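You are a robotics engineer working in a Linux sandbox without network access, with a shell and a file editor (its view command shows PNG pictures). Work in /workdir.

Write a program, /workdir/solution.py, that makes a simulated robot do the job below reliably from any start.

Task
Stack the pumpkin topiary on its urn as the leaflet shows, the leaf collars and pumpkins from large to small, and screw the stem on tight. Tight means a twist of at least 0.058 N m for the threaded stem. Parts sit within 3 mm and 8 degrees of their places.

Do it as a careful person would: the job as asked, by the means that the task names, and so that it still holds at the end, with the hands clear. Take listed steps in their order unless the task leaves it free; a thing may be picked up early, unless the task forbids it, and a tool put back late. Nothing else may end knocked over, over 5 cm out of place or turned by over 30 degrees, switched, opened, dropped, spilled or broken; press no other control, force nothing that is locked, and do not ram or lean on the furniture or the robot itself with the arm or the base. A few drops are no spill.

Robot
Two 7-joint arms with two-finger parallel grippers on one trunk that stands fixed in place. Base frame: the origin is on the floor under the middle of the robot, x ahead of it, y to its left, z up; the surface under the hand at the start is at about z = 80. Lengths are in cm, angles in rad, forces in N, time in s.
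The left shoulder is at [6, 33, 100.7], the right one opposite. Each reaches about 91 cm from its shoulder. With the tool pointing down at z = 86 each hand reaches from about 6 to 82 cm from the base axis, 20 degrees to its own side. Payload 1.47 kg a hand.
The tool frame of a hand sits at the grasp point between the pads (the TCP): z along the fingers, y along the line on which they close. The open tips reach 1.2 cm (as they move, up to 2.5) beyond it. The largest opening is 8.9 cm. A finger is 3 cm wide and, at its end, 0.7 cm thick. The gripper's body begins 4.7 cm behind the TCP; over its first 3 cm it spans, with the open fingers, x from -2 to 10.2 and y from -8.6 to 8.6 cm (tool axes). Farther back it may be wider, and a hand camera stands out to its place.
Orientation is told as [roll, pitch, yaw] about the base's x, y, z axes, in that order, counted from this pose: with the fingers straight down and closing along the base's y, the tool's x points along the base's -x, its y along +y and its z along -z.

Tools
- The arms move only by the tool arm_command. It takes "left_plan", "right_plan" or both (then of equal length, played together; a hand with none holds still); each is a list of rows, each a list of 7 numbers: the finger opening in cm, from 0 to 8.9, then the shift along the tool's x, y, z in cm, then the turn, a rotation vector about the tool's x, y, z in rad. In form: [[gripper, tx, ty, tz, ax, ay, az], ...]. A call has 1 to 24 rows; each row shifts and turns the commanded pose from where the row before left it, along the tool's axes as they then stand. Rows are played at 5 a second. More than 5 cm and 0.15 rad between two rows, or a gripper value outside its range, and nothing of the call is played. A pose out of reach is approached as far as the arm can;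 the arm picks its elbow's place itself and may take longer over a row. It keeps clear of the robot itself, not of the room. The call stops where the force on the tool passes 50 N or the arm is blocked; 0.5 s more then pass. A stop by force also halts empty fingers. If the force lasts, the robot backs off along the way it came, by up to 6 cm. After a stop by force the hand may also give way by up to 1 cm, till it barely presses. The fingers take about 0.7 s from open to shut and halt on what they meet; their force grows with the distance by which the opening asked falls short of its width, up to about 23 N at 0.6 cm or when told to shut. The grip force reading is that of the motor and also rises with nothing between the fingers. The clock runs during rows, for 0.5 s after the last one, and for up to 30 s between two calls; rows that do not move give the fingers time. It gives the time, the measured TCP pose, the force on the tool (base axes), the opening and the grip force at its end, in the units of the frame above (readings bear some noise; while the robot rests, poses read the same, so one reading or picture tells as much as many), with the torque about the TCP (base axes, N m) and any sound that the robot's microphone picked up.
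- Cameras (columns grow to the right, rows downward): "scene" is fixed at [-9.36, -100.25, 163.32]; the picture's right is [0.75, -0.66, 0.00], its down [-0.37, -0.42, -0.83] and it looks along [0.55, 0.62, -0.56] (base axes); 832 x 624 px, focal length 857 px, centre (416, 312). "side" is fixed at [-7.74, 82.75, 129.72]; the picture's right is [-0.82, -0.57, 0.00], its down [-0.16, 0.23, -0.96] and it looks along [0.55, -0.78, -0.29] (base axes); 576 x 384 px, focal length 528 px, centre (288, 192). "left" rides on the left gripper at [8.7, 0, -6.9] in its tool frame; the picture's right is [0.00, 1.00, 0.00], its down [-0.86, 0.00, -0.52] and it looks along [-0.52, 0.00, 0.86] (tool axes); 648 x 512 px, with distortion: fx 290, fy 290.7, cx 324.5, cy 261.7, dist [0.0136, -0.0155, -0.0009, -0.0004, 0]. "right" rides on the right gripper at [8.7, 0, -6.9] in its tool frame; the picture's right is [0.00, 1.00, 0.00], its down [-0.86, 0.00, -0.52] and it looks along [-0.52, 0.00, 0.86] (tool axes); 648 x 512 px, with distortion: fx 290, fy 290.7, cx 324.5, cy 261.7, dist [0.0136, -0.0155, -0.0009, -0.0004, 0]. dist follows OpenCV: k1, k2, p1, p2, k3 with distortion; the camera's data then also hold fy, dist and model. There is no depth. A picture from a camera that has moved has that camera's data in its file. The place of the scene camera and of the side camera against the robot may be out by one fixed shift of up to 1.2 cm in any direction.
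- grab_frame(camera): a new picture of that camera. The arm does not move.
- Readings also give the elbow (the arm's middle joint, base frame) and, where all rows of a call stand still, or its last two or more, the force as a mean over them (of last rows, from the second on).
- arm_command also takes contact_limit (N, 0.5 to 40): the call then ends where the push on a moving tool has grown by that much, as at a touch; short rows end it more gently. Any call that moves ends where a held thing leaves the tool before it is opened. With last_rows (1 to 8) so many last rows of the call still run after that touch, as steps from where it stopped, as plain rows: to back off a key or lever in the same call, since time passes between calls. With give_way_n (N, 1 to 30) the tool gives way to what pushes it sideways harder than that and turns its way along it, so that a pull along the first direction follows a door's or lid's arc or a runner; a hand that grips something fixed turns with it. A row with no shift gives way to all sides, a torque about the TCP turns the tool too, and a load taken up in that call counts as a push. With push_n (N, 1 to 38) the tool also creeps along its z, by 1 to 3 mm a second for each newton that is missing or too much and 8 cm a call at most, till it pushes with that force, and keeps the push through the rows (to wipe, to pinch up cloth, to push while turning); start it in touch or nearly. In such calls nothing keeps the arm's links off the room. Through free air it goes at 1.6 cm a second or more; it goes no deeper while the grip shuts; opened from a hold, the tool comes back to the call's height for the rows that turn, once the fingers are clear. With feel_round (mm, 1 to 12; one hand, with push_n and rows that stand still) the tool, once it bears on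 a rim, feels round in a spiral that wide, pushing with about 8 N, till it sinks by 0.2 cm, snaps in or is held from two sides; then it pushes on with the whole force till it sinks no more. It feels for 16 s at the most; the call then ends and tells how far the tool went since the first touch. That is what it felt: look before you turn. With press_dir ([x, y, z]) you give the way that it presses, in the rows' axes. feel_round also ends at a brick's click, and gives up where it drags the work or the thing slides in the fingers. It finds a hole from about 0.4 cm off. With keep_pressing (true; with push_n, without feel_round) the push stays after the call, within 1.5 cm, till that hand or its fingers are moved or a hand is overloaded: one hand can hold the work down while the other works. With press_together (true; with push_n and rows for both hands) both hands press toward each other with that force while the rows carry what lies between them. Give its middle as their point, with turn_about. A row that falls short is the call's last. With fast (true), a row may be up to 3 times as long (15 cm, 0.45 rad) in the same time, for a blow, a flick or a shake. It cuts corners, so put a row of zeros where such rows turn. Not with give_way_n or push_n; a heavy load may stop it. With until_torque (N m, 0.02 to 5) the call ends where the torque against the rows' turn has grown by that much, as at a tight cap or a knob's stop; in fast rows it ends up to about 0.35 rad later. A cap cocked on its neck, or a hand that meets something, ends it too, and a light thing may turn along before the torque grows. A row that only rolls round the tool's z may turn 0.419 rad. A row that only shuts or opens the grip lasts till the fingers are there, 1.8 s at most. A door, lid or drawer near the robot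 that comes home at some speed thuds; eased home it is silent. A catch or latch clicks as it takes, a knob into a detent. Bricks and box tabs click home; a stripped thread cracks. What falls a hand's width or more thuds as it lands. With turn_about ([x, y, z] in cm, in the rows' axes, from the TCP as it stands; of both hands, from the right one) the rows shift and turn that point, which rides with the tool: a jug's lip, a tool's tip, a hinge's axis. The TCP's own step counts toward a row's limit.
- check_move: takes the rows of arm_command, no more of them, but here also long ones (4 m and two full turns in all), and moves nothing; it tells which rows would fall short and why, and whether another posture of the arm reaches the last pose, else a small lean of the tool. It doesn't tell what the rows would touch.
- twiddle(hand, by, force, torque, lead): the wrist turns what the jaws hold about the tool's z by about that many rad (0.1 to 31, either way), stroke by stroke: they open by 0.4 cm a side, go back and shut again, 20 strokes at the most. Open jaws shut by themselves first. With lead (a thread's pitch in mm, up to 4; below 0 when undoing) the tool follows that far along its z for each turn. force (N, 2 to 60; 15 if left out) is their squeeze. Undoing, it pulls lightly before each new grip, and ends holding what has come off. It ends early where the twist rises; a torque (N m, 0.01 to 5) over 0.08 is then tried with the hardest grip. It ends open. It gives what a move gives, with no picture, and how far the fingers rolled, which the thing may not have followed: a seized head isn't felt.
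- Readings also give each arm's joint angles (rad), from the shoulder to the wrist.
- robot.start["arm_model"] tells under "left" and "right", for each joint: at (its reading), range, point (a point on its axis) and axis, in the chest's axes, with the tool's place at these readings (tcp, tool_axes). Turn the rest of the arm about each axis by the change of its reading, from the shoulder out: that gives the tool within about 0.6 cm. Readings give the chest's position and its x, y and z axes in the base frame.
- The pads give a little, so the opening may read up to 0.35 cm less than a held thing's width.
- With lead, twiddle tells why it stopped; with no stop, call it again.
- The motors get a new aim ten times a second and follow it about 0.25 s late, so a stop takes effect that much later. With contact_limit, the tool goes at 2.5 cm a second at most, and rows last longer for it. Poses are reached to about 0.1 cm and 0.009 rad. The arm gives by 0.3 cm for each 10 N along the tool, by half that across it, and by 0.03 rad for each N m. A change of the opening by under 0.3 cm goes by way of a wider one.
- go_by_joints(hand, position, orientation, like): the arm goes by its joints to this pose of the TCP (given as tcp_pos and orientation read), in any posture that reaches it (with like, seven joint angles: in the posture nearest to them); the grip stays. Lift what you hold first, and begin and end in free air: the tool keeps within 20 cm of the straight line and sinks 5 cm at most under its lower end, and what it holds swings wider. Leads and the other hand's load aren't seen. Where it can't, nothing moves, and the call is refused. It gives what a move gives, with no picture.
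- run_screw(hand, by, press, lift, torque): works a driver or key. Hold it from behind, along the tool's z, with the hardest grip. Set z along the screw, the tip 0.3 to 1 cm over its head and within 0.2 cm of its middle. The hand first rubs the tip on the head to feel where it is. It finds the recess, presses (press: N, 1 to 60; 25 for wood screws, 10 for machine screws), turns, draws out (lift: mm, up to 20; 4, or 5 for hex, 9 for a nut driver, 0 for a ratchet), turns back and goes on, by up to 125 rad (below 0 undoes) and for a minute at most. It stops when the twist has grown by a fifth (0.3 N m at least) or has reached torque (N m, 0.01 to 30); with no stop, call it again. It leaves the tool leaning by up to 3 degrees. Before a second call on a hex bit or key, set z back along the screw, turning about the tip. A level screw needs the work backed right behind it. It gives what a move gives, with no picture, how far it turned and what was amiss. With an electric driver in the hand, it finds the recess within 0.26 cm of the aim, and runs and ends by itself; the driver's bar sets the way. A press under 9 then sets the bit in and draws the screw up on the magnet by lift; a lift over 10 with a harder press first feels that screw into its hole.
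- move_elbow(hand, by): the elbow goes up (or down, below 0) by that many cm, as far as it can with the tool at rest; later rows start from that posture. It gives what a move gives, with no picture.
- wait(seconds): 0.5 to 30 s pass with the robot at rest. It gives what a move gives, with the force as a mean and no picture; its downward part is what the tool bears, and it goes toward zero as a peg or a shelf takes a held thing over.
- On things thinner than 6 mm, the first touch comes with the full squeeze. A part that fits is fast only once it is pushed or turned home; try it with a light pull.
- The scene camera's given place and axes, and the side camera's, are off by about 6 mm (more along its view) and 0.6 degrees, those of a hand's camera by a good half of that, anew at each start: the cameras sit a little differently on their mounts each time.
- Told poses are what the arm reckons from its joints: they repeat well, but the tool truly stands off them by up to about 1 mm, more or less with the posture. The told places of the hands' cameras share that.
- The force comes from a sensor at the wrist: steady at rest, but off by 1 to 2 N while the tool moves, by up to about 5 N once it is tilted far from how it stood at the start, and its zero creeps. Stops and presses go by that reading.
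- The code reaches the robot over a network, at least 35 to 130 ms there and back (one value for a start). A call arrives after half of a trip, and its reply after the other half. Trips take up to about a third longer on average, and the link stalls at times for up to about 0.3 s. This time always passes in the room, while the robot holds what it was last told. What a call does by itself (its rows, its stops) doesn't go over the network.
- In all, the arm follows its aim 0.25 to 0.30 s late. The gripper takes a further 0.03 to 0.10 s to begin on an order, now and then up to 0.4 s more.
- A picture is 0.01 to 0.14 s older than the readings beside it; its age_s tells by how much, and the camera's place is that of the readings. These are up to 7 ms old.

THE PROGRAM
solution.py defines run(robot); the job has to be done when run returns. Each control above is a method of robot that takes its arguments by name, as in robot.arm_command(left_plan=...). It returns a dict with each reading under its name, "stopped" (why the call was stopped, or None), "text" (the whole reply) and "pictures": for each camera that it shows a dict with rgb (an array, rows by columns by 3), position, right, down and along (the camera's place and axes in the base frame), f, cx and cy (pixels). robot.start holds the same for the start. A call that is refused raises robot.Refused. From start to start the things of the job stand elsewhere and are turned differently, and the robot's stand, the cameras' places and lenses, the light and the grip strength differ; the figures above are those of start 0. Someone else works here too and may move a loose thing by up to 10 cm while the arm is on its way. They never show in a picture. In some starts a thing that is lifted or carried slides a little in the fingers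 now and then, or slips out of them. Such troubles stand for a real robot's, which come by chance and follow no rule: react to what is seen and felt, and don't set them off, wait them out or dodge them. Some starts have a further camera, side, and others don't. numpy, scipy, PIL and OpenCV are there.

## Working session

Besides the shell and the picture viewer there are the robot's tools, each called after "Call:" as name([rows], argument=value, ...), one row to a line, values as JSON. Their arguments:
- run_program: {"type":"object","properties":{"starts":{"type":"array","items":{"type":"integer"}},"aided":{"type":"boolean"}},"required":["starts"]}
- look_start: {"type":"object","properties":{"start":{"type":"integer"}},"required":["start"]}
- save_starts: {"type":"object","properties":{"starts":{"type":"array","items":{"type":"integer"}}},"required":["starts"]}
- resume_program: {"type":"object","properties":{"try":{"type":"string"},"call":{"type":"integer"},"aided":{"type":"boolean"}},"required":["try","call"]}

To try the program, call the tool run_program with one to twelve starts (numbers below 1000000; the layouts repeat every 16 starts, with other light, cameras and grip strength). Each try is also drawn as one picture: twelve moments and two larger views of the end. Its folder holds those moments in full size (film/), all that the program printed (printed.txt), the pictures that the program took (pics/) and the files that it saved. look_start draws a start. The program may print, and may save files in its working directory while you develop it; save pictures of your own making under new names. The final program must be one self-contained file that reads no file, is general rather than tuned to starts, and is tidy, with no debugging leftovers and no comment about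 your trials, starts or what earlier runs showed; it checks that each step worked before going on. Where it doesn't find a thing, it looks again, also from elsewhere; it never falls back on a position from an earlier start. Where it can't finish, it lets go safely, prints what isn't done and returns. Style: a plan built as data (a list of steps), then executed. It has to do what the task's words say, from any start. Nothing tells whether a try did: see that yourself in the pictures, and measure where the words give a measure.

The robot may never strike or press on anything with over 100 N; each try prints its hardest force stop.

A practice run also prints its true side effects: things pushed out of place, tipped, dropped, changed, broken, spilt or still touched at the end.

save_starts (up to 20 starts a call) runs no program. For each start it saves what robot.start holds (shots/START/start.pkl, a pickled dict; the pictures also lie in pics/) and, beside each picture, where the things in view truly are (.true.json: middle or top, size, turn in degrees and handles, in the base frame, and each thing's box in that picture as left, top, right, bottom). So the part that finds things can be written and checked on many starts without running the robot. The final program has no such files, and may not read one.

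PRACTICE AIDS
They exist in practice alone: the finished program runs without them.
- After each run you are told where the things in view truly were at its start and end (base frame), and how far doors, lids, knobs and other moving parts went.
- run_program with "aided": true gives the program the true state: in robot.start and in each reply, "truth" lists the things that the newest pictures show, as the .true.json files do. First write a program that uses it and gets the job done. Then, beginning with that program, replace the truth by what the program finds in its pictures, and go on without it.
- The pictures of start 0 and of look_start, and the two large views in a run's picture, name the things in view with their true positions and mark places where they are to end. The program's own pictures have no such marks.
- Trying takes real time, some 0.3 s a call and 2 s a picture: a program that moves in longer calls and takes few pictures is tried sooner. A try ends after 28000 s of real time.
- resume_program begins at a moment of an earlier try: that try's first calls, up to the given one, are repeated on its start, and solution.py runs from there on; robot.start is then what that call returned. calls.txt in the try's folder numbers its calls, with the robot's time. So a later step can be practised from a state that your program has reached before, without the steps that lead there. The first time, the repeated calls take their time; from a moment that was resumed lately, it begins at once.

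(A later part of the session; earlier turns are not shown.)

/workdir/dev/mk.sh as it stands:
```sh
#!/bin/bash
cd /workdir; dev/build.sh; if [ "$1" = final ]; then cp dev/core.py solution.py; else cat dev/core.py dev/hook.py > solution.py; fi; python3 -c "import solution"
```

```bash
cd /workdir; cat dev/src/40_hand.py dev/src/75_grip.py
```

```text
# ---------------------------------------------------------------- moving

CRUISE_Z = 110.0


@dataclass
class Route:
    """Tool poses to pass in straight moves, and the posture to begin them in."""
    hand: "Hand"
    cost: float
    posture: np.ndarray
    poses: list
    choice: int


def cheapest(options):
    return min((option for option in options if option), key=lambda option: option.cost, default=None)


class Hand:
    """One arm with its gripper: its readings, its moves and what it holds."""

    def __init__(self, rig, name):
        self.rig, self.name, self.side = rig, name, 1 if name == "left" else -1
        start = rig.robot.start
        self.arm = Arm(start["arm_model"][name], Pose(np.array(start["chest position"]), np.array(start["chest axes"]).T))
        self.asked_gap = WIDE_OPEN
        self.part, self.held = None, None
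        self.mount, self.board_tone = None, None

    def reading(self, what):
        return np.array(self.rig.readings[f"{self.name}_{what}"], float)

    @property
    def pose(self):
        return Pose(self.reading("tcp_pos"), Rotation.from_euler("xyz", self.reading("orientation")).as_matrix() @ FINGERS_DOWN)

    @property
    def q(self):
        return self.reading("joint angles")

    @property
    def gap(self):
        return float(self.reading("finger_gap"))

    @property
    def other(self):
        return self.rig.hands[HANDS[1 - HANDS.index(self.name)]]

    @property
    def holds(self):
        return self.part is not None and abs(self.gap - self.part.grip_width) < 0.5

    def check_grip(self):
        if not self.holds:
            raise Trouble(f"the {self.part.name} is not in the fingers")

    def carried(self):
        load = [balls_of(self.part, self.held)] if self.part else []
        return np.vstack([*gripper_balls(self.gap), *load])

    def look(self):
        picture = self.rig.robot.grab_frame(camera=self.name)["pictures"][self.name]
        return View(picture, self.mount or MOUNT, self.board_tone, self.gap)

    def clearance(self, q, carried=None, ignore=(), partner=True):
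        """The least free distance at each posture, counting the other arm as it stands."""
        middles, radii = self.arm.balls(q, self.carried() if carried is None else carried)
        gap = self.rig.space.gaps(middles, radii, ignore).min(1)
        if partner:
            theirs, their_radii = self.other.arm.balls(self.other.q, self.other.carried())
            big, their_big = radii > 1.25, their_radii > 1.25
            apart = norm(middles[:, big, None] - theirs[0, their_big]) - radii[big, None] - their_radii[their_big]
            gap = np.minimum(gap, apart.min((1, 2)) - 1.5)
        return gap

    def way_is_free(self, a, b, margin):
        count = int(np.abs(b - a).max() / 0.025) + 2
        return self.clearance(np.linspace(a, b, count)).min() >= margin

    def find_way(self, goal):
        """Postures that lead to the goal through free air; all but short ways go over the top."""
        start = self.q
        ends = self.clearance(np.array([start, goal])).min()
        short = norm(self.arm.pose(goal).p - self.pose.p) < 15 and np.abs(goal - start).max() < 1
        random = np.random.default_rng(0)
        for margin in (min(3.0, ends - 0.3), min(1.0, ends - 0.3)):
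            if short and self.way_is_free(start, goal, margin):
                return [goal]
            up, over = (self.raised(q, margin) for q in (start, goal))
            if self.way_is_free(up, over, margin):
                return [up, over, goal]
            low, high = self.arm.limits.T
            for spread in (0.25, 0.5, 0.8):
                vias = np.clip((up + over) / 2 + random.normal(0, spread, (60, 7)), low + 0.1, high - 0.1)
                vias = vias[self.clearance(vias) > margin]
                for via in sorted(vias, key=lambda v: norm(v - up) + norm(v - over))[:20]:
                    if self.way_is_free(up, via, margin) and self.way_is_free(via, over, margin):
                        return [up, via, over, goal]
        return None

    def raised(self, q, margin):
        """The posture with the tool drawn up and back as far as the way is free."""
        pose, best = self.arm.pose(q), q
        inward = unit((self.arm.points[0] - pose.p) * [1, 1, 0])
        for drift in (0.3, 0.0, 0.8):
            now, rise = q, 0
            while pose.p[2] + rise < CRUISE_Z:
                rise += 3
                step, miss, _ = self.arm.solve(now[None], pose.p + rise * (UP + drift * inward), pose.R, 4)
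                if miss[0] > 0.02 or self.arm.slack(step[0]) < 0.03 or not self.way_is_free(q, step[0], margin):
                    break
                now = step[0]
            if self.arm.pose(now).p[2] > self.arm.pose(best).p[2] + 0.1:
                best = now
        return best

    def travel(self, goal):
        """Goes by the joints to a posture."""
        way = self.find_way(goal)
        if way is None:
            raise Trouble(f"no free way for the {self.name} arm")
        for target in way:
            start = self.q
            legs = math.ceil(np.abs(target - start).max() - 0.015)
            for q in np.linspace(start, target, legs + 1)[1:]:
                pose = self.arm.pose(q)
                angles = Rotation.from_matrix(pose.R @ FINGERS_DOWN).as_euler("xyz")
                reply = self.rig.call("go_by_joints", hand=self.name, position=pose.p.tolist(), like=q.tolist(),
                                      orientation=angles.tolist())
                if reply["stopped"]:
                    raise Trouble(f"the {self.name} arm was stopped: {reply['stopped']}")

    def rows_to(self, target, shift):
        start = self.pose
        count = start.steps_to(target, shift, 0.14)
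        poses = [start.towards(target, i / count) for i in range(count + 1)]
        steps = [a.inverse() @ b for a, b in zip(poses, poses[1:])]
        return [[self.asked_gap, *step.p.tolist(), *turn_vector(step.R).tolist()] for step in steps]

    def play(self, rows, **options):
        for first in range(0, len(rows), 24):
            reply = self.rig.call("arm_command", **{f"{self.name}_plan": rows[first:first + 24]}, **options)
            if reply["stopped"]:
                break
        return reply["stopped"]

    def move(self, target, shift=3.5, **options):
        """Goes in a straight line. Gives the reason if it was stopped."""
        return self.play(self.rows_to(target, shift), **options)

    def go(self, target, **options):
        """Goes in a straight line through free air."""
        stopped = self.move(target, **options)
        if stopped:
            raise Trouble(f"the {self.name} arm was stopped: {stopped}")

    def grip(self, gap):
        self.asked_gap = float(np.clip(gap, 0, WIDE_OPEN))
        if abs(self.asked_gap - self.gap) > 0.15:
            self.play([[self.asked_gap, 0, 0, 0, 0, 0, 0]])

    def follow(self, q, legs, gap, ignore=()):
        """Tries straight moves in thought. Each leg is (positions, axes), one per posture.
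        Gives the last postures and the least clearance, joint slack and ease on the way."""
        p, R = self.arm.tool_of(*self.arm.links(q))
        carried = gripper_balls(gap)[1]
        clear, slack, ease = self.clearance(q, carried, ignore), self.arm.slack(q), np.ones(len(q))
        for to_p, to_R in legs:
            spin = turn_vector(R.transpose(0, 2, 1) @ to_R)
            count = max(1, math.ceil(max(norm(to_p - p).max() / 2.5, norm(spin).max() / 0.15)))
            for share in np.arange(1, count + 1) / count:
                q, miss, easy = self.arm.solve(q, p + share * (to_p - p), R @ turn(share * spin), 2)
                clear = np.minimum(clear, self.clearance(q, carried, ignore))
                slack = np.minimum(slack, self.arm.slack(q))
                ease = np.minimum(ease, np.where(miss < 0.004, easy, 0))
            p, R = to_p, to_R
        return q, clear, slack, ease

    def best_way(self, ways, gap, costs=0.0, ignore=(), least=0.5):
        """Of several ways, each a list of tool poses, gives the best one as a Route, or None."""
        if not ways:
            return None
        p = np.array([[pose.p for pose in way] for way in ways])
        R = np.array([[pose.R for pose in way] for way in ways])
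        q, index = self.arm.postures(p[:, 0], R[:, 0])
        near, miss, _ = self.arm.solve(np.tile(self.q, (len(ways), 1)), p[:, 0], R[:, 0], 14)
        q, index = np.vstack([q, near[miss < 2e-3]]), np.concatenate([index, np.flatnonzero(miss < 2e-3)])
        if len(q) == 0:
            return None
        legs = [(p[index, k], R[index, k]) for k in range(1, p.shape[1])]
        _, clear, slack, ease = self.follow(q, legs or [(p[index, 0], R[index, 0])], gap, ignore)
        cost = (np.zeros(len(ways)) + costs)[index]
        cost += 2 / np.clip(clear, 0.2, 4) + 0.15 / np.clip(slack, 0.05, 0.5) + 0.06 / np.clip(ease, 0.01, 0.2)
        cost += 0.06 * np.abs(q - self.q).sum(1) + 0.2 * np.abs(q[:, 2]) + 1.5 * np.maximum(np.abs(q[:, 1]) - 1.3, 0)
        cost[(clear < least) | (slack < 0.1) | (ease < 0.06)] = np.inf
        best = int(np.argmin(cost))
        return Route(self, float(cost[best]), q[best], ways[index[best]], int(index[best])) if np.isfinite(cost[best]) else None

    def enter(self, route):
        """Goes to the beginning of a route."""
        if route is None:
            raise Trouble(f"the {self.name} arm can't get there")
        self.travel(route.posture)

    def park(self):
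        places = [[Pose(np.array([x, self.side * y, z]), tool_axes(self.side * yaw, 0))]
                  for x, y, z in ((30, 44, 114), (26, 52, 116)) for yaw in (-0.9, -0.45, 0.45, 0.9)]
        if min(norm(way[0].p - self.pose.p) for way in places) > 3:
            self.enter(self.best_way(places, self.gap))


class Rig:
    """The robot with its newest readings."""

    def __init__(self, robot):
        self.robot, self.readings = robot, robot.start
        self.space = Space()
        self.hands = {name: Hand(self, name) for name in HANDS}

    def call(self, control, **arguments):
        try:
            self.readings = getattr(self.robot, control)(**arguments)
        except self.robot.Refused as refusal:
            raise Trouble(f"{control} was refused: {refusal}") from refusal
        return self.readings


# ---------------------------------------------------------------- ways to take and put a part

YAWS = np.arange(24) * np.pi / 12
BACK_OFF = 6.0
STROKE = np.pi / 3
UPRIGHT = 0.09
# Leans of the tool against the part's axis. With the camera on the low side, the rod passes the gripper's body.
THREADING_LEANS = {"collar": (0.66, 0.55, 0.3), "pumpkin": (0.66, 0.55, 0.3), "stem": (0.0, 0.3, 0.5, 0.7)}
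MOVING_LEANS = {"collar": (0.0, 0.35, -0.35, 0.6, -0.6), "pumpkin": (0.0, 0.35, -0.35, 0.65, -0.65, -0.95),
                "stem": (0.0, 0.35, -0.35, -0.8, -0.95, -1.1)}
LOOKS = ((0, -0.2), (2, -0.55), (0, 0.1), (0, 0.4), (7, -0.2), (7, 0.3), (6, 0.6), (13, 0.6))


@dataclass
class Grasp:
    """A part's pose, the tool's lean against it, the route to take it and the route to put it where it is to go."""
    pose: Pose
    lean: float
    take: Route
    put: Route

    @property
    def cost(self):
        return self.take.cost + self.put.cost


def opening_for(part):
    return part.grip_width + 2.2


def with_level_y(pose):
    return Pose(pose.p, turn([0, 0, math.atan2(pose.axis[1], pose.axis[0])]) @ turn([0, angle_between(UP, pose.axis), 0]))


def tool_at(part, pose, yaw, lean):
    """The tool's pose that holds a part by its axis, as deep as the finger tips may go."""
    sine, cosine = math.sin(lean), math.cos(lean)
    height, offset, lowest = {"collar": (0.3, 1.5 * sine, -0.4), "pumpkin": (0.0, 0.6 * sine, 0.4 - part.height / 2),
                              "stem": (0.7, 0.0, -0.6) if abs(lean) < 0.5 else (0.9, -0.9 * sine, -1.35)}[part.kind]
    bite = min(1.3, (height - lowest - FINGER_HALF_WIDTH * abs(sine) + offset * sine) / cosine)
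    axes = tool_axes(yaw, lean)
    return pose @ Pose(height * UP - axes @ (offset, 0, tip_reach(part.grip_width) - bite), axes)


def finger_room(space, part, tool):
    """How free the fingers are round a part and on their way to it; below zero they would touch something."""
    corners = [(x, side * (gap / 2 + y), tip_reach(gap)) for gap in (part.grip_width, opening_for(part))
               for x in (-FINGER_HALF_WIDTH, FINGER_HALF_WIDTH) for side in (-1, 1) for y in (0, 0.7)]
    corners, balls = tool.apply(corners), gripper_balls(opening_for(part))[0]
    if (corners[:, 2] - space.floor_at(corners)).min() < 0.05:
        return -1.0
    return space.gaps(tool.apply(balls[:, :3]), balls[:, 3], (part,), floor=False).min() - 0.15


def table_route(hand, part, poses, lean):
    """The best route down to a part at one of these poses on the table and away again, or None."""
    space, ways, costs = hand.rig.space, [], []
    for pose, yaw in ((pose, yaw) for pose in poses for yaw in YAWS):
        tool = tool_at(part, pose, yaw, lean)
        room = finger_room(space, part, tool)
        if room > 0 and tool.axis[2] < -0.35:
            away = tool.shifted(UP).backed(BACK_OFF)
            load = np.vstack([balls_of(part, pose.shifted(UP + share * (away.p - tool.p - UP))) for share in (0.3, 0.6, 1)])
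            squeeze = -min(space.gaps(load[:, :3], load[:, 3], (part,), floor=False).min() - 0.3, 0)
            ways.append([away, tool.backed(2), tool])
            costs.append(1 / min(room + 0.3, 2) + 4 * squeeze + 0.4 * abs(lean) + 3 * abs(tool.R[2, 1]))
    return hand.best_way(ways, opening_for(part), costs, (part,), least=0.3)


def seat_of(part, urn):
    """The pose of a part in the finished topiary."""
    below = sum(other.height for other in STACK[:STACK.index(part)])
    return urn.shifted((below + part.height / 2) * UP)


def over_rod(part, urn, gap):
    return urn.shifted((ROD_TOP_Z - MOSS_Z + gap + part.height / 2) * UP)


def rod_route(hand, part, lean):
    """The best route from a look at the urn over the rod, down to the part's seat and away, or None.
    For the stem it takes in the swing of a stroke."""
    urn, ways = hand.rig.space.poses[URN], []
    for yaw in YAWS:
        over, seat = (tool_at(part, pose, yaw, lean) for pose in (over_rod(part, urn, 2.2), seat_of(part, urn)))
        if part is STEM:
            swung = tool_at(part, seat_of(part, urn).shifted(UP), yaw - STROKE, lean)
            ending = [seat.backed(4.5), seat, swung, swung.backed(3.5)]
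        else:
            ending = [seat, seat.backed(BACK_OFF + 1)]
        ways.append([over.shifted(UP - (3 + 9 * lean) * heading(yaw)), over, *ending])
    return hand.best_way(ways, opening_for(part), 2 * lean * (part is STEM), (part,), least=0.5)


def threading_grasp(hands, part, pose):
    """The best way to take a part straight to the rod; None if it is tilted or hemmed in."""
    if angle_between(pose.axis, UP) > UPRIGHT:
        return None
    pose, options = Pose(pose.p + (pose.axis - UP) * 0.45 * part.height, np.eye(3)), []
    for hand, lean in ((hand, lean) for hand in hands for lean in THREADING_LEANS[part.kind]):
        put = rod_route(hand, part, lean)
        take = put and table_route(hand, part, [pose], lean)
        options.append(take and Grasp(pose, lean, take, put))
    return cheapest(options)


def setting_route(hand, part, lean):
    """The best route that stands a part upright on a free spot from which it can be threaded, or None."""
    space = hand.rig.space
    return table_route(hand, part, space.free_spots(part, np.array([48, 18 * hand.side - 8, TABLE_Z]), 3), lean)


def moving_grasp(hands, part, pose):
    """The best way to stand a part on a free spot. A pumpkin that leans a little rights itself, however it is held."""
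    poses = [with_level_y(pose)]
    if part.kind == "pumpkin" and angle_between(pose.axis, UP) < 0.65:
        poses.append(Pose(pose.p, np.eye(3)))
    for taken_as in poses:
        takes = [(lean, table_route(hand, part, [taken_as], lean)) for hand in hands for lean in MOVING_LEANS[part.kind]]
        options = []
        for lean, take in sorted((one for one in takes if one[1]), key=lambda one: one[1].cost):
            if not options or take.cost < cheapest(options).cost - 2.5:
                put = setting_route(take.hand, part, lean)
                options += [Grasp(taken_as, lean, take, put)] if put else []
        if options:
            return cheapest(options)
    return None


def looking_route(hand, part, place):
    """The best route to three views of a place from above, or None."""
    ways, costs = [], []
    near, spread = (29.0, 7.0) if part is URN else (15.5, 5.0)
    for farther, lean in LOOKS:
        for yaw in YAWS[::2]:
            slant = max(0, lean + 0.15)
            middle = place + (near + farther) * (math.cos(slant) * UP - math.sin(slant) * heading(yaw))
            eyes = np.array([middle + spread * heading(yaw + angle) for angle in (np.pi, 1.05, -1.05)])
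            sights = place + np.linspace(0.1, 1, 12)[:, None, None] * (eyes - place)
            hidden = (hand.rig.space.gaps(sights, 0.7 * part.radius, (part,), floor=False) < 0).any(0).sum()
            ways.append([tool_for_camera(eye, tool_axes(yaw, lean)) for eye in eyes])
            costs.append(1.2 * abs(lean + 0.2) + 0.25 * farther + 1.0 * hidden * (part is not URN))
    return hand.best_way(ways, WIDE_OPEN, costs, least=1.5)
```

```bash
cd /workdir; cat dev/src/50_calib.py dev/src/55_colour.py dev/src/60_survey.py dev/src/70_fit.py
```

```text
# ---------------------------------------------------------------- the hands' cameras on their mounts

# Straight outline edges of the wide open finger at +y, in the tool frame; the free side is to their right in the picture.
FINGER_EDGES = np.array([
    [[1.521, 4.60, 1.092], [1.521, 4.95, 1.092]], [[1.524, 5.198, 0.80], [1.524, 5.198, -0.35]],
    [[0.800, 5.834, -0.90], [0.805, 5.840, -2.35]], [[-0.90, 4.48, 1.187], [0.90, 4.48, 1.187]],
    [[-1.526, 4.475, -2.20], [-1.524, 4.48, 0.70]], [[-1.53, 4.85, -2.755], [-1.53, 4.65, -2.755]]])


def peak_places(scores, offsets):
    """For each row of scores, the offset of its peak, refined by a parabola, and the peak's height."""
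    k = np.clip(scores.argmax(1), 1, scores.shape[1] - 2)
    a, b, c = (scores[np.arange(len(k)), k + d] for d in (-1, 0, 1))
    return offsets[k] + (offsets[1] - offsets[0]) * np.clip(0.5 * (a - c) / np.minimum(a - 2 * b + c, -1e-9), -1, 1), b


def nudged(pose, step):
    return pose @ Pose(np.array(step[:3]), turn(step[3:6]))


def find_mount(views):
    """Where a hand's camera sits in the tool frame, from the outline of the open fingers. None if that isn't seen."""
    view, grey = views[0], np.mean([v.rgb.mean(2) for v in views], 0)
    edges = np.concatenate([FINGER_EDGES, FINGER_EDGES[:, ::-1] * [1, -1, 1]])
    share = np.linspace(0, 1, 8)[:, None]
    points = (edges[:, None, 0] * (1 - share) + edges[:, None, 1] * share).reshape(-1, 3)
    ahead = points + 0.01 * np.repeat(unit(edges[:, 1] - edges[:, 0]), 8, 0)
    outward = unit(view.project(ahead, MOUNT) - view.project(points, MOUNT))[:, ::-1] * [1, -1]

    steps = np.arange(-1.44, 1.45, 0.12)
    shifts = np.stack(np.meshgrid(steps, steps, steps), -1).reshape(-1, 1, 3)
    blurred, pixels = cv2.GaussianBlur(np.log(grey + 10), (0, 0), 2), view.project(points - shifts, MOUNT)
    contrast = sample(blurred, pixels + 3 * outward) - sample(blurred, pixels - 3 * outward)
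    mount = MOUNT.shifted(shifts[contrast.mean(1).argmax(), 0])

    smooth = cv2.GaussianBlur(grey, (0, 0), 0.8)
    for reach in (6, 3, 2, 2):
        offsets, pixels = np.arange(-reach - 1, reach + 1.01, 0.25), view.project(points, mount)
        profile = sample(smooth, pixels[:, None] + offsets[:, None] * outward[:, None])
        found, strength = peak_places(profile[:, 8:] - profile[:, :-8], offsets[4:-4])
        seen, targets = view.inside(pixels, 4) & (strength > 4), pixels + found[:, None] * outward

        def misses(step):
            pose = nudged(mount, step)
            off = ((view.project(points, pose) - targets) * outward).sum(1)
            return np.concatenate([(off + step[6]) * seen, [step[6]], 15 * turn_vector(MOUNT.R.T @ pose.R)])
        fit = least_squares(misses, np.zeros(7), loss="soft_l1", f_scale=0.25)
        mount = nudged(mount, fit.x)
    return mount if (seen & (np.abs(fit.fun[:len(seen)]) < 0.6)).mean() > 0.8 else None


# ---------------------------------------------------------------- colours

# Mean and spread of (log brightness, log red/green, log green/blue), counted from the tone of the boards.
PALETTE = (
    ("wood", (-0.8, 0.19, 0.035), (0.35, 0.02, 0.035)),
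    ("wood", (-0.8, 0.153, -0.028), (0.35, 0.018, 0.026)),
    ("wood", (-0.65, 0.11, -0.082), (0.3, 0.02, 0.025)),
    ("wood", (-0.35, 0.055, -0.14), (0.2, 0.03, 0.028)),
    ("board", (-0.25, 0.0, 0.0), (0.35, 0.018, 0.024)),
    ("felt", (-0.15, 0.28, -0.19), (0.35, 0.03, 0.025)),
    ("felt", (0.1, -0.1, -0.08), (0.35, 0.016, 0.018)),
    ("felt", (-0.5, 0.185, 0.27), (0.35, 0.025, 0.035)),
    ("paper", (0.0, -0.11, -0.24), (0.35, 0.025, 0.03)),
    ("crate", (-1.5, 0.01, -0.17), (0.4, 0.04, 0.04)),
    ("crate", (-1.45, 0.07, -0.11), (0.25, 0.03, 0.035)),
    ("moss", (-0.7, -0.14, 0.09), (0.35, 0.022, 0.035)),
    ("green", (-0.45, -0.32, -0.16), (0.4, 0.04, 0.035)),
    ("white", (-0.05, -0.065, -0.105), (0.35, 0.02, 0.028)),
    ("teal", (-0.7, -0.8, -0.31), (0.4, 0.16, 0.045)),
    ("brown", (-0.65, 0.125, 0.055), (0.4, 0.018, 0.026)),
    ("orange", (-1.0, 0.52, 0.37), (0.45, 0.09, 0.11)),
    ("red", (-1.0, 0.65, -0.1), (0.45, 0.18, 0.06)),
    ("twine", (-0.55, 0.082, 0.11), (0.38, 0.018, 0.028)),
    ("bark", (-1.2, 0.01, -0.08), (0.33, 0.028, 0.036)),
)
GROUND = ("wood", "board", "felt")
LOOK_ALIKE = {"white": ("white", "felt"), "bark": ("bark", "crate")}
BOARD_OVER_WOOD = (-0.16, 0.02)


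def tones_of(rgb, blur):
    logs = np.log(cv2.GaussianBlur(rgb, (0, 0), blur) + 4)
    return np.stack([logs.mean(-1), logs[..., 0] - logs[..., 1], logs[..., 1] - logs[..., 2]], -1)


def colour_shares(tones):
    """For each colour of the palette, how likely it is that these tones show it."""
    odds, channels = {}, cv2.split(tones)
    for name, mean, spread in PALETTE:
        apart = 1 + sum(((channel - m) / s) ** 2 for channel, m, s in zip(channels, mean, spread)) / 6
        odds[name] = odds.get(name, 0) + 1 / (math.prod(spread) * np.square(np.square(apart)))
    total = sum(odds.values()) + 6
    return {name: (255 * value / total).astype(np.uint8) for name, value in odds.items()}


def find_board_tone(views):
    """The tone of the boards in one camera's pictures: the tan cluster that is brighter than the table."""
    places = grid_points(np.arange(42, 78, 0.5), np.arange(-58, 28, 0.5), BOARD_Z)
    tones = np.vstack([sample(tones_of(view.rgb, 1.5), view.project(places))[view.sees(places)] for view in views])
    table = np.median(tones[tones[:, 1] > np.median(tones[:, 1])], 0)
    tones = tones[tones[:, 0] > table[0] + 0.1]
    tone = table[1:] + BOARD_OVER_WOOD
    for reach in (0.07, 0.05, 0.04, 0.03, 0.03):
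        near = tones[norm(tones[:, 1:] - tone) < reach]
        if len(near) < 300:
            return None
        tone = np.median(near[:, 1:], 0)
    return np.array([np.percentile(near[:, 0], 75), *tone], np.float32)
# ---------------------------------------------------------------- finding things from above

def ring_mean(image, inner, outer):
    """At each cell of a map, the mean over a ring round it."""
    reach = np.arange(-int(outer / MAP_STEP), int(outer / MAP_STEP) + 1) * MAP_STEP
    apart = np.hypot(reach[:, None], reach)
    kernel = ((apart >= inner) & (apart <= outer)).astype(np.float32)
    return cv2.filter2D(image, -1, kernel / kernel.sum(), borderType=cv2.BORDER_REPLICATE)


class Overlay:
    """Views laid over each other on a level plane; the steeper a view, the more it counts."""

    def __init__(self, views, z):
        places = grid_points(MAP_XS, MAP_YS, z)
        self.views, self.z = views, z
        self.pixels = [view.project(places).astype(np.float32) for view in views]
        self.weights = np.array([view.sees(places) * unit(view.camera.p - places)[..., 2] ** 6 for view in views], np.float32)

    def layers(self, image_of):
        return np.array([cv2.remap(image_of(view), pixels, None, cv2.INTER_LINEAR) for view, pixels in zip(self.views, self.pixels)])

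    def mean(self, layers):
        return (layers * self.weights).sum(0) / (self.weights.sum(0) + 0.003)

    def share(self, *colours):
        return self.mean(self.layers(lambda view: view.share(*colours)))

    def darkness(self, core, inner, outer):
        """How much darker a spot is than the ring round it."""
        light = self.layers(lambda view: view.tones[..., 0])
        return self.mean(np.array([np.clip(ring_mean(one, inner, outer) - ring_mean(one, 0, core), -1, 1) for one in light]))


def likeness(overlay, part):
    """A map of how much each place looks like the middle of this part, from 0 to about 1."""
    own, ground = overlay.share(part.colour), overlay.share(*GROUND)
    if part.kind == "urn":
        return ring_mean(own, 0, 4.2) * (1 - ring_mean(own, 4.4, 5.5))
    if part.kind == "collar":
        hub = ring_mean(overlay.share("twine"), 0.5, 1.3) + 0.3 * np.clip(overlay.darkness(0.3, 0.6, 1.1), 0, 1)
        return np.sqrt(np.maximum(hub * ring_mean(own, 1.7, 0.7 * part.radius), 0))
    if part.kind == "pumpkin":
        around = ring_mean(ground + overlay.share("brown", "orange", "red"), 1.4 * part.radius, 2.2 * part.radius)
        return ring_mean(own, 0.3, 0.9 * part.radius) * (1 - ring_mean(own, 1.2 * part.radius, 1.7 * part.radius)) * around
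    dark = np.clip(overlay.darkness(0.7, 1.5, 2.5) / 0.5, 0, 1)
    return ring_mean(own, 0, 0.8) * (0.4 + 0.6 * dark) * ring_mean(ground, 2.0, 4.5)


def spot(views, parts, count=3):
    """For each part, the places that look most like it as (likeness, place), the best first."""
    heights = {"urn": (MOSS_Z,), "collar": (81.5, 82.3), "pumpkin": (82.3, 83.4), "stem": (81.5, 82.3, 83.4)}
    overlays = {z: Overlay(views, z) for z in {z for part in parts for z in heights[part.kind]}}
    found = {}
    for part in parts:
        zs = heights[part.kind]
        scores = np.array([likeness(overlays[z], part) for z in zs])
        found[part] = []
        for _ in range(count):
            k, i, j = np.unravel_index(scores.argmax(), scores.shape)
            found[part].append((float(scores[k, i, j]), np.array([MAP_XS[i], MAP_YS[j], zs[k]])))
            scores[:, np.hypot(MAP_XS[:, None] - MAP_XS[i], MAP_YS - MAP_YS[j]) < part.radius + 2] = 0
    return found


LEAFLET_RISE = 1.75
CLUTTER_HEIGHT = 15.0
TALLEST = 28.0


def map_room(views, places):
    """Maps of the height of the floor, of where it is bare, and of how high things on it may stand.
    Whatever is neither ground nor one of the job's things, at their places, is taken to be in the way."""
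    cells = grid_points(MAP_XS[::4], MAP_YS[::4], TABLE_Z)
    overlay = Overlay(views, TABLE_Z + 0.4)
    ground, wood, paper = (cv2.blur(overlay.share(*colours), (5, 5))[::4, ::4]
                           for colours in (GROUND + ("brown",), ("wood", "brown", "board"), ("paper",)))
    loose = np.any([norm((cells - place)[..., :2]) < 1.3 * part.radius + 1.5 for part, place in places.items()], 0)

    def tidied(mask, speck, hole):
        mask = cv2.morphologyEx(mask.astype(np.uint8), cv2.MORPH_OPEN, np.ones((speck, speck)))
        return cv2.morphologyEx(mask, cv2.MORPH_CLOSE, np.ones((hole, hole))) > 0

    taken = tidied((ground < 0.55) & ~loose & (cells[..., 0] > NEAR_X), 3, 7)
    leaflet = ndimage.binary_opening(tidied(taken & (paper > 0.5), 3, 11), np.ones((1, 21)))
    heights = np.where(taken, CLUTTER_HEIGHT, 0.0)
    depth = np.cumsum(ndimage.binary_dilation(leaflet) & taken, 0)
    on_slope = ndimage.binary_dilation(leaflet, iterations=3) & (heights > 0)
    heights[on_slope] = np.minimum(1 + LEAFLET_RISE * ndimage.maximum_filter(depth, (1, 5)), TALLEST)[on_slope]
    heights[cells[..., 0] > FAR_X] = TALLEST
    floor = np.full((len(MAP_XS), len(MAP_YS)), TABLE_Z)
    tan = tidied(Overlay(views, BOARD_Z).share("board") > 0.4, 5, 5)
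    for contour in cv2.findContours(tan.astype(np.uint8), cv2.RETR_EXTERNAL, cv2.CHAIN_APPROX_SIMPLE)[0]:
        if cv2.contourArea(contour) * MAP_STEP ** 2 > 60:
            middle, size, angle = cv2.minAreaRect(contour)
            cv2.fillConvexPoly(floor, np.int32(np.rint(cv2.boxPoints((middle, np.add(size, 1), angle)))), BOARD_Z)
    bare = ((floor[::4, ::4] > TABLE_Z) | (wood > 0.45) | loose) & (heights == 0)
    return floor, bare, TABLE_Z + heights


# ---------------------------------------------------------------- measuring things from close by

def profile_of(part):
    """(radius, height) along the side of a pumpkin, the stem or a collar's hub, from the bottom up."""
    if part.kind == "collar":
        return np.array([(1.3, -0.3), (1.3, 0.0), (1.3, 0.3), (1.3, 0.6), (1.27, 0.78), (1.0, 0.8)])
    if part.kind == "stem":
        return np.array([(0.8, -1.7), (0.98, -1.69), (0.95, -1.45), (0.8, -0.9), (0.72, -0.2), (0.7, 0.6), (0.75, 1.3),
                         (0.78, 1.69), (0.6, 1.7)])
    angles = np.linspace(-1.75, 1.75, 19)
    return np.stack([part.radius * (0.42 + 0.55 * np.cos(angles)), part.height / 2 * np.sin(angles)], -1)


def silhouette(part):
    """A trace that gives the points where a camera's sight grazes the part, and the normals there."""
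    profile, outward = profile_of(part), circle(1, count=36)[1]
    slope = unit(unit(np.diff(profile, axis=0, prepend=profile[:1])) + unit(np.diff(profile, axis=0, append=profile[-1:])))
    mesh = np.stack([profile[:, :1, None] * outward + profile[:, 1:, None] * UP,
                     slope[:, 1:, None] * outward - slope[:, :1, None] * UP], 2)

    def trace(eye):
        facing = ((eye - mesh[:, :, 0]) * mesh[:, :, 1]).sum(-1)
        grazed = []
        for a, b, at, to in ((facing[:-1], facing[1:], mesh[:-1], mesh[1:]),
                             (facing, np.roll(facing, 1, 1), mesh, np.roll(mesh, 1, 1))):
            turns = a * b < 0
            grazed.append(at[turns] + (a / (a - b + 1e-12))[turns, None, None] * (to - at)[turns])
        return np.concatenate(grazed).transpose(1, 0, 2)
    return trace


def rim(radius, z):
    """A trace of a circle on a top face, which shows only from above."""
    points, outward = circle(radius, z, max(20, int(12 * radius)))
    return lambda eye: (points, outward) if unit(eye - z * UP)[2] > 0.4 else (points[:0], outward[:0])


def traced(view, pose, trace):
    """The trace's points that the camera sees, their pixels, and the outward directions in the picture."""
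    points, normals = trace(pose.inverse().apply(view.camera.p))
    seen = view.sees(pose.apply(points))
    pixels = view.project(pose.apply(points[seen]))
    return points[seen], pixels, unit(view.project(pose.apply(points[seen] + 0.01 * normals[seen])) - pixels)


def colour_edge(*colours):
    """An edge is scored from the pixels just inside and just outside it; this one by where these colours end."""
    def score(view, inner, outer):
        image = view.share(*colours)
        return sample(image, inner) - sample(image, outer)
    return score


def hole_edge(view, inner, outer):
    return np.tanh((sample(view.tones, outer) - sample(view.tones, inner))[..., 0] / 0.6)


def body_edge(*colours):
    """Any step in tone, and more so where these colours end."""
    def score(view, inner, outer):
        contrast = norm((sample(view.tones, outer) - sample(view.tones, inner)) / (0.5, 0.09, 0.15))
        return 0.6 * np.tanh(contrast) + 0.4 * colour_edge(*colours)(view, inner, outer)
    return score


def outlines_of(part):
    """What a thing shows from most sides, as pairs of a trace and its edge."""
    if part.kind == "urn":
        return [(rim(MOSS_RADIUS, 0), colour_edge("moss")), (rim(4.88, -0.2), body_edge("white", "paper", "felt"))]
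    colour = "twine" if part.kind == "collar" else part.colour
    return [(silhouette(part), body_edge(*LOOK_ALIKE.get(colour, (colour,))))]


def search(views, pose, shifts, outlines, width):
    """The mean edge score of the outlines, each a trace and its edge, for each shift of the pose."""
    total, count = np.zeros(len(shifts)), 0
    for view in views:
        for trace, edge in outlines:
            points, _, outward = traced(view, pose, trace)
            pixels = view.project(pose.apply(points) + shifts[:, None])
            total += edge(view, pixels - width * outward, pixels + width * outward).sum(1)
            count += len(points)
    return total / max(count, 1)


def settle(views, pose, outlines, stiffness, reaches=(6, 4, 3, 2)):
    """Fits the pose to the edges near its outlines. Stiffness holds back shifts along x, y, z and tilts.
    Gives the pose and, for each outline, the share of it that lies on an edge."""
    first = pose
    for reach in reaches:
        offsets, marks = np.arange(-reach - 0.5, reach + 0.6, 0.5), []
        for kind, (trace, edge) in enumerate(outlines):
            for view in views:
                points, pixels, outward = traced(view, pose, trace)
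                along = pixels[:, None] + offsets[:, None] * outward[:, None]
                found, strength = peak_places(edge(view, along - 1.5 * outward[:, None], along + 1.5 * outward[:, None]), offsets)
                marks.append((view, points, outward, pixels + found[:, None] * outward, np.clip(2.5 * strength - 0.25, 0, 1), kind))

        def moved(step):
            return Pose(pose.p + step[:3], pose.R @ turn([*step[3:5], 0]))

        def misses(step, weighted=True):
            now = moved(step)
            return [(((view.project(now.apply(points)) - targets) * outward).sum(1) + step[5 + kind]) * (weight if weighted else 1)
                    for view, points, outward, targets, weight, kind in marks]

        def costs(step):
            now = moved(step)
            drift = np.concatenate([now.p - first.p, turn_vector(first.R.T @ now.R)[:2]]) * np.array(stiffness)[[0, 1, 2, 3, 3]]
            return np.concatenate([m / (1 + (m / reach * 2) ** 2) ** 0.35 for m in misses(step)] + [drift, 2 * step[5:]])
        step = least_squares(costs, np.zeros(5 + len(outlines)), max_nfev=8).x
        on_edge = [(np.abs(miss) < 2) * mark[4] for miss, mark in zip(misses(step, False), marks)]
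        pose = moved(step)
    shares = [np.concatenate(on_edge[k * len(views):(k + 1) * len(views)]) for k in range(len(outlines))]
    return pose, [share.sum() / max(len(share), 15) for share in shares]


def hole_darkness(views, middles, axes):
    """How plainly a hole shows at each of these places, each with its axis."""
    total = np.zeros(len(middles))
    side = unit(np.cross(axes, (0.8, 0.6, 0.01)))
    ring = np.einsum("ka,nab->nkb", circle(HOLE_RADIUS, count=12)[0][:, :2], np.stack([side, np.cross(axes, side)], 1))
    for view in views:
        inner, outer = (view.project(middles[:, None] + size * ring) for size in (0.55, 1.5))
        facing = (unit(view.camera.p - middles) * axes).sum(-1)
        total += np.sort(hole_edge(view, inner, outer), 1)[:, 1:7].mean(1) * (facing > 0.3) * view.sees(middles)
    return total / len(views)


def shows_at(views, part, pose):
    """Whether the part's outline shows at this pose, and better there than round about."""
    shifts = lattice(3, 0.25, [0])
    scores = search(views, pose, shifts, outlines_of(part), 2.5)
    return scores[norm(shifts) < 0.4].max() > max(0.35, scores[norm(shifts) > 1].max())


def measure_urn(views, place):
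    outlines = outlines_of(URN)
    pose, shifts = Pose(np.array([*place[:2], MOSS_Z]), np.eye(3)), lattice(11.1, 0.3, [0])
    pose = pose.shifted(shifts[search(views, pose, shifts, outlines, 2.5).argmax()])
    pose, shares = settle(views, pose, outlines, (0, 0, 5, 1000), (3, 2, 2))
    return Pose(np.array([*pose.p[:2], MOSS_Z]), np.eye(3)), np.mean(shares)


def measure_collar(views, part, place):
    tops = np.array([*place[:2], 0]) + lattice(1.35, 0.15, np.arange(81.4, 83.1, 0.25))
    top = tops[hole_darkness(views, tops, np.tile(UP, (len(tops), 1))).argmax()]
    outlines = [(rim(HOLE_RADIUS, 0), hole_edge), (rim(HUB_RADIUS - 0.1, 0), colour_edge("twine"))]
    pose, (share, _) = settle(views, Pose(top, np.eye(3)), outlines, (0, 0, 0, 1000), (3, 2))

    leaves = np.vstack([circle(r, -LEAF_DEPTH, int(14 * r))[0] for r in np.arange(1.8, part.radius + 0.2, 0.22)])
    images = [cv2.GaussianBlur(np.dstack([view.share(part.colour), view.unblocked * (1 - view.share("twine"))]), (0, 0), 1.5)
              for view in views]
    best = np.zeros(3)
    for reach, step in ((0.42, 0.06), (0.06, 0.015)):
        tries = best + lattice(reach, step, np.arange(-1, 2) * step * 2)
        points = pose.p + (leaves - tries[:, None, 2:] * UP) @ turn(tries * (1, 1, 0)).transpose(0, 2, 1)
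        leaf, seen = np.moveaxis([sample(image, view.project(points)) for view, image in zip(views, images)], -1, 0)
        seen = seen ** 4
        mean = (leaf * seen).sum(0) / (seen.sum(0) + 1e-3)
        best = tries[((seen * (leaf - mean) ** 2).sum((0, 2)) / (seen * (leaf - mean.mean()) ** 2 + 1e-6).sum((0, 2))).argmin()]
    return Pose(pose.p, turn(best * (1, 1, 0))).backed(part.height / 2), share * min(1, 3 * mean.mean())


def measure_pumpkin(views, part, place):
    body, = outlines_of(part)
    pose, shifts = Pose(np.array([*place[:2], TABLE_Z + part.height / 2]), np.eye(3)), lattice(1.5, 0.3, [0, 0.45, 0.9])
    pose = pose.shifted(shifts[search(views, pose, shifts, [body], 6).argmax()])
    pose, (share,) = settle(views, pose, [body], (0, 0, 0, 30), (8, 5))
    depth = 0.82 * part.height / 2
    axes = np.vstack([circle(math.sin(tilt), math.cos(tilt), int(1 + 120 * math.sin(tilt)))[0] for tilt in np.arange(0, 1.3, 0.05)])
    darkness = hole_darkness(views, pose.p + depth * axes, axes)
    if darkness.max() > 0.3:
        pose = Pose(pose.p, frame_along(axes[darkness.argmax()]))
        pose, (share, _) = settle(views, pose, [body, (rim(HOLE_RADIUS, depth), hole_edge)], (0, 0, 0, 0), (4, 3, 3))
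        return pose, share
    fits = [settle(views, Pose(pose.p, frame_along(axis)), [body], (0, 0, 0, 3)) for axis in circle(0.92, 0.39, 6)[0]]
    pose, (share,) = max(fits, key=lambda fit: fit[1])
    return Pose(pose.p, frame_along(pose.axis * np.sign(pose.axis[2]))), share


def measure_stem(views, place):
    body, = outlines_of(STEM)
    standing = [(Pose(np.array([*place[:2], TABLE_Z + 1.7]), np.eye(3)), [body, (rim(0.78, 1.7), body[1])], 15)]
    lying = [(Pose(np.array([*place[:2], TABLE_Z + 0.9]), frame_along(axis)), [body], 10) for axis in circle(1, -0.06, 16)[0]]
    shifts, tries = lattice(1.8, 0.2, [0, BOARD_Z - TABLE_Z]), []
    for pose, outlines, stiffness in standing + lying:
        scores = search(views, pose, shifts, outlines, 3)
        tries.append((scores.max(), pose.shifted(shifts[scores.argmax()]), outlines, stiffness))
    tries = tries[:1] + sorted(tries[1:], key=lambda one: -one[0])[:4]
    fits = [settle(views, pose, outlines, (0, 0, 10, stiffness), (4, 3, 2)) for _, pose, outlines, stiffness in tries]
    pose, shares = max(fits, key=lambda fit: fit[1][0])
    return pose, shares[0]


def measure(views, part, place):
    """The pose of a part's middle, with z along its hole, and how well that fits the pictures, from 0 to 1."""
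    if part.kind == "urn":
        return measure_urn(views, place)
    if part.kind == "stem":
        return measure_stem(views, place)
    return (measure_collar if part.kind == "collar" else measure_pumpkin)(views, part, place)
```

```bash
cd /workdir; cat dev/hook.py; cat dev/off.py; cat dev/build.sh; cat dev/resume.json 2>/dev/null
```

```text
# ======== development hooks (not in the final program)
import pickle as _pk, time as _tm, sys as _sys
np.set_printoptions(precision=2, suppress=True, linewidth=200)
_SHORT = {URN: 'urn', LARGE_COLLAR: 'cL', LARGE_PUMPKIN: 'pL', MIDDLE_COLLAR: 'cM', MIDDLE_PUMPKIN: 'pM', SMALL_COLLAR: 'cS', SMALL_PUMPKIN: 'pS', STEM: 'stem'}
_T, _LOG, _STACK, _N = {}, [], [], [0]
_print = print
def print(*a):
    with open('debug.txt', 'a') as f: _print(*a, file=f)
    if str(a[0]).startswith(('Stopped', 'The topiary', 'sim time')): _print(*a)
def _tname(t):
    if t['name'] == 'leaf collar': return {8.4: 'cL', 6.8: 'cM', 5.7: 'cS'}[t['size'][0]]
    return {'large topiary pumpkin': 'pL', 'middle-sized topiary pumpkin': 'pM', 'small topiary pumpkin': 'pS', 'threaded stem': 'stem', 'topiary urn': 'urn'}.get(t['name'])
class _Spy:
    def __init__(s, r): s.r = r; s.start = r.start; s.Refused = r.Refused; s.t = 0; s.see(r.start)
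    def see(s, d):
        for t in d.get('truth') or []:
            if _tname(t):
                n = _tname(t); _T[n] = t
    def __getattr__(s, k):
        def f(**a):
            _N[0] += 1; d = getattr(s.r, k)(**a); s.see(d); s.t = d.get('time', s.t)
            if k != 'grab_frame' and (d.get('stopped') or ('turn_about' in a and 'until_torque' not in a) or 'feel_round' in a or 'sound' in d['text'] or 'thud' in d['text']):
                h = a.get('hand') or ('left' if 'left_plan' in a else 'right')
                ex = [l for l in d['text'].split('\n') if l and not l.startswith(('left_', 'right_', 'time', 'chest', 'stopped', 'left joints', 'right joints'))]
                print(f'    #{_N[0]} {_STACK[-1] if _STACK else ""} {k} {"FEEL" if "feel_round" in a else ""} stop={str(d["stopped"]).replace("the force on the tool changed by as much as", "LIMIT")[:60]} z={d[h+"_tcp_pos"][2]:.2f} F={np.array(d[h+"_force"])} Tz={d[h+"_wrist_torque"][2]} gap={d[h+"_finger_gap"]}', str(ex)[:260])
            return d
        return f
_look = Hand.look
def _look2(s):
    v = _look(s); p = dict(v.picture)
    _LOG.append(dict(tag='/'.join(_STACK), n=_N[0], cam=s.name, pic=p, T=dict(_T), gap=s.gap, mount=s.mount and (s.mount.p, s.mount.R), tone=s.board_tone,
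                     part=s.part and _SHORT[s.part], held=s.part and (s.held.p.copy(), s.held.R), poses={_SHORT[k]: (x.p, x.R) for k, x in s.rig.space.poses.items()}))
    if s.part and _T:
        t = _T[_SHORT[s.part]]; d = np.array(t['centre']) - (v.tool @ s.held).p
        print(f'    #{_N[0]} HELD {_SHORT[s.part]} true-thought {d} in tool {v.tool.R.T @ d} tilt {t["tilt"]} gap {s.gap}; urn true-thought {np.array(_T["urn"]["centre"][:2]) - s.rig.space.poses[URN].p[:2]}')
    return v
Hand.look = _look2
def _wrap(name):
    f = getattr(Job, name)
    def g(s, *a, **k):
        _STACK.append(name + ''.join(' ' + _SHORT[x] for x in a if isinstance(x, Part)))
        try: return f(s, *a, **k)
        finally: _STACK.pop()
    setattr(Job, name, g)
for _n in [n for n, f in vars(Job).items() if callable(f) and not n.startswith('_') and n not in ('has_room', 'set_pose', 'take_over')]: _wrap(_n)
PLAN = [(t, *[getattr(Job, x.__name__) if callable(x) else x for x in a]) for t, *a in PLAN]
_measure = measure
def measure(views, part, place):
    pose, fit = _measure(views, part, place); t = _T.get(_SHORT[part])
    print(f'  #{_N[0]} measured {_SHORT[part]} {pose.p} tilt {np.degrees(angle_between(pose.axis, UP)):.0f} fit {fit:.2f}', f'| err {pose.p - t["centre"]} tilt {t["tilt"]}' if t else '')
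    return pose, fit
def _show(name):
    f = globals()[name]
    def g(*a):
        t0 = _tm.process_time(); r = f(*a)
        print(f'  {name}', r and f'{r.take.hand.name} lean {r.lean} cost {r.take.cost:.1f}+{r.put.cost:.1f} to {r.put.poses[2].p}' if isinstance(r, Grasp) or not r else '', f'{_tm.process_time() - t0:.1f}s'); return r
    globals()[name] = g
_show('threading_grasp'); _show('moving_grasp')
_shows_at = shows_at
def shows_at(views, part, pose):
    r = _shows_at(views, part, pose); sh = lattice(3, 0.25, [0]); sc = search(views, pose, sh, outlines_of(part), 2.5); t = _T.get(_SHORT[part])
    print(f'    #{_N[0]} shows {_STACK[-1].split()[0]} {_SHORT[part]} {r} {sc[norm(sh) < .4].max():.2f}/{sc[norm(sh) > 1].max():.2f}', f'true off {norm((pose.p - t["centre"])[:2 if part is URN else 3]):.1f}' if t else ''); return r
_fit_on = Job.fit_on
def _fit_on2(s, part, fasten):
    _pk.dump(dict(n=_N[0], cal={k: ((h.mount.p, h.mount.R), h.board_tone) for k, h in s.hands.items()}, room=(s.space.floor, s.space.bare, s.space.distance), stacked=len(s.stacked),
                  poses={_SHORT[k]: (x.p, x.R) for k, x in s.space.poses.items()}, start={k: s.robot.start[k] for k in ('arm_model', 'chest position', 'chest axes')}), open(f'state_{_SHORT[part]}.pkl', 'wb'))
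    print(f'== {_SHORT[part]} begins after call {_N[0]}')
    return _fit_on(s, part, fasten)
PLAN = [(t, *[_fit_on2 if x is _fit_on else x for x in a]) for t, *a in PLAN]
def _resume(spy):
    import json; d = _pk.load(open(json.load(open('/workdir/dev/resume.json')), 'rb'))
    spy.start = dict(spy.start, **d['start']); job = Job(spy); inv = {v: k for k, v in _SHORT.items()}; _N[0] = d['n']
    for k, h in job.hands.items(): h.mount, h.board_tone, h.asked_gap = Pose(*d['cal'][k][0]), d['cal'][k][1], h.gap
    job.space.floor, job.space.bare, job.space.distance = d['room']; job.stacked = list(STACK[:d['stacked']])
    job.space.poses = {inv[k]: Pose(*v) for k, v in d['poses'].items()}
    for _, step, *a in PLAN[2 + d['stacked']:]: step(job, *a)
_run = run
def run(robot):
    spy = _Spy(robot)
    try: (_resume if spy.start['time'] > 1 else _run)(spy)
    finally:
        print('sim time', spy.t, 'calls', _N[0], 'pics', len(_LOG), 'cpu %.0f' % _tm.process_time())
        for e in _LOG: e['pic']['rgb'] = cv2.imencode('.png', e['pic']['rgb'])[1]
        _pk.dump(_LOG, open('log.pkl', 'wb'))
import sys,pickle,re; sys.path.insert(0,'/workdir/dev')
import numpy as np, cv2, core as C
np.set_printoptions(precision=2,suppress=True,linewidth=200)
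PN={'urn':C.URN,'cL':C.LARGE_COLLAR,'pL':C.LARGE_PUMPKIN,'cM':C.MIDDLE_COLLAR,'pM':C.MIDDLE_PUMPKIN,'cS':C.SMALL_COLLAR,'pS':C.SMALL_PUMPKIN,'stem':C.STEM}
NP={v:k for k,v in PN.items()}
class R:
    class Refused(Exception): pass
class Run:
    def __init__(s,run):
        s.run=run; s.L=pickle.load(open(f'/workdir/runs/{run}/log.pkl','rb')); s.start=int(re.search(r'start(\d+)',run).group(1))
        s.cal={}
        for e in s.L:
            if e['mount'] and e['tone'] is not None: s.cal[e['cam']]=(C.Pose(*e['mount']),e['tone'])
        for k in C.HANDS:
            if k not in s.cal:
                vs=[C.View(dict(e['pic'],rgb=cv2.imdecode(e['pic']['rgb'],1)),C.MOUNT) for e in s.pick('^survey') if e['cam']==k]
                s.cal[k]=(C.find_mount(vs) or C.find_mount(vs[-2:]),C.find_board_tone(vs))
    def view(s,e):
        p=dict(e['pic']); p['rgb']=cv2.imdecode(p['rgb'],1); m,t=s.cal[e['cam']]
        return C.View(p,m,t,e['gap'])
    def pick(s,pat): return [e for e in s.L if re.search(pat,e['tag'])]
    def job(s,n=None):
        r=R(); r.start=dict(pickle.load(open(f'/workdir/shots/{s.start%16}/start.pkl','rb')))
        j=C.Job(r)
        for k,h in j.hands.items():
            h.mount,h.board_tone=s.cal[k]; r.start[k+'_joint angles']=[-0.01,-0.71,-0.24,2.12,-0.16,1.71,-2.46]
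        s.sv=[s.view(e) for e in s.pick('^survey')]
        j.notice(s.sv,j.loose)
        j.space.set_room(*C.map_room(s.sv,{p:x.p for p,x in j.space.poses.items()}))
        if n:
            e=[e for e in s.L if e['n']>=n][0]; j.space.poses={PN[k]:C.Pose(*v) for k,v in e['poses'].items()}
        return j
def sheet(ims,name='dev/v.jpg',cols=4,size=None):
    import os
    if os.path.exists(name): os.remove(name)
    ims=[cv2.resize(np.clip(i,0,255).astype(np.uint8),size or ims[0].shape[1::-1],interpolation=cv2.INTER_AREA if size and size[0]<i.shape[1] else cv2.INTER_CUBIC) for i in ims]
    while len(ims)%cols: ims.append(0*ims[0])
    cv2.imwrite(name,np.vstack([np.hstack(ims[i:i+cols]) for i in range(0,len(ims),cols)])[...,::-1],[1,88])
def room_picture(j,sv):
    ov=C.Overlay(sv,80.5); im=np.dstack([ov.mean(ov.layers(lambda v:np.ascontiguousarray(v.rgb[...,k]))) for k in range(3)])
    im=np.clip(im*1.3,0,255).astype(np.uint8); im=cv2.resize(im,None,fx=2,fy=2)
    for m,col in ((j.space.floor>80.1,(0,255,0)),(j.space.distance[:,:,2]<0,(255,0,0)),(j.space.distance[:,:,17]<0,(255,0,255)),(j.space.bare,(0,200,255))):
        m=cv2.resize(m.astype(np.uint8),im.shape[1::-1],interpolation=cv2.INTER_NEAREST)
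        cv2.drawContours(im,cv2.findContours(m,cv2.RETR_LIST,cv2.CHAIN_APPROX_NONE)[0],-1,col,1)
    return im[::-1,::-1]
#!/bin/bash
cd /workdir/dev; cat src/*.py > core.py
```

```bash
cd /workdir; grep -n "screw_on\|stem" runs/017_start2/debug.txt | tail -30 | cut -c1-230; ls runs/017_start2; cat runs/017_start2/printed.txt | tail; dev/mk.sh
```

```text
79:== stem begins after call 372
80:  #380 measured stem [52.83 -0.8  80.93] tilt 97 fit 0.81 | err [ 0.03 -0.    0.03] tilt 94
83:    #389 shows take stem True 0.74/0.37 true off 0.0
84:    #393 HELD stem true-thought [ 0.13 -0.02  0.07] in tool [-0.15 -0.02  0.01] tilt 94 gap 1.6; urn true-thought [-0.02 -0.02]
86:  #415 measured stem [ 54.01 -35.13  82.62] tilt 0 fit 0.84 | err [ 0.01 -0.03  0.02] tilt 0
88:    #418 shows take stem True 0.60/0.43 true off 0.0
89:    #422 HELD stem true-thought [0.01 0.04 0.  ] in tool [ 0.01 -0.04 -0.  ] tilt 0 gap 1.56; urn true-thought [-0.02 -0.02]
90:    #428 HELD stem true-thought [0.07 0.01 0.04] in tool [ 0.06  0.02 -0.04] tilt 0 gap 1.56; urn true-thought [-0.02 -0.02]
93:    #597 screw_on arm_command  stop=stopped in row 4 (right hand): the torque grew by the amount z=105.49 F=[-2.1 -1.5  3. ] Tz=-0.04 gap=1.67 []
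94:    #598 screw_on arm_command  stop=None z=105.50 F=[-1.9  0.9  7.4] Tz=0.11 gap=1.63 []
96:    #608 shows sits stem True 0.77/0.41 true off 0.1
97:The topiary is stacked and its stem is tight.
calls.txt
debug.txt
film
film.png
log.pkl
pics
printed.txt
solution.py
state_cL.pkl
state_cM.pkl
state_cS.pkl
state_pL.pkl
state_pM.pkl
state_pS.pkl
state_stem.pkl
The topiary is stacked and its stem is tight.
sim time 1059.7 calls 611 pics 94 cpu 48
```

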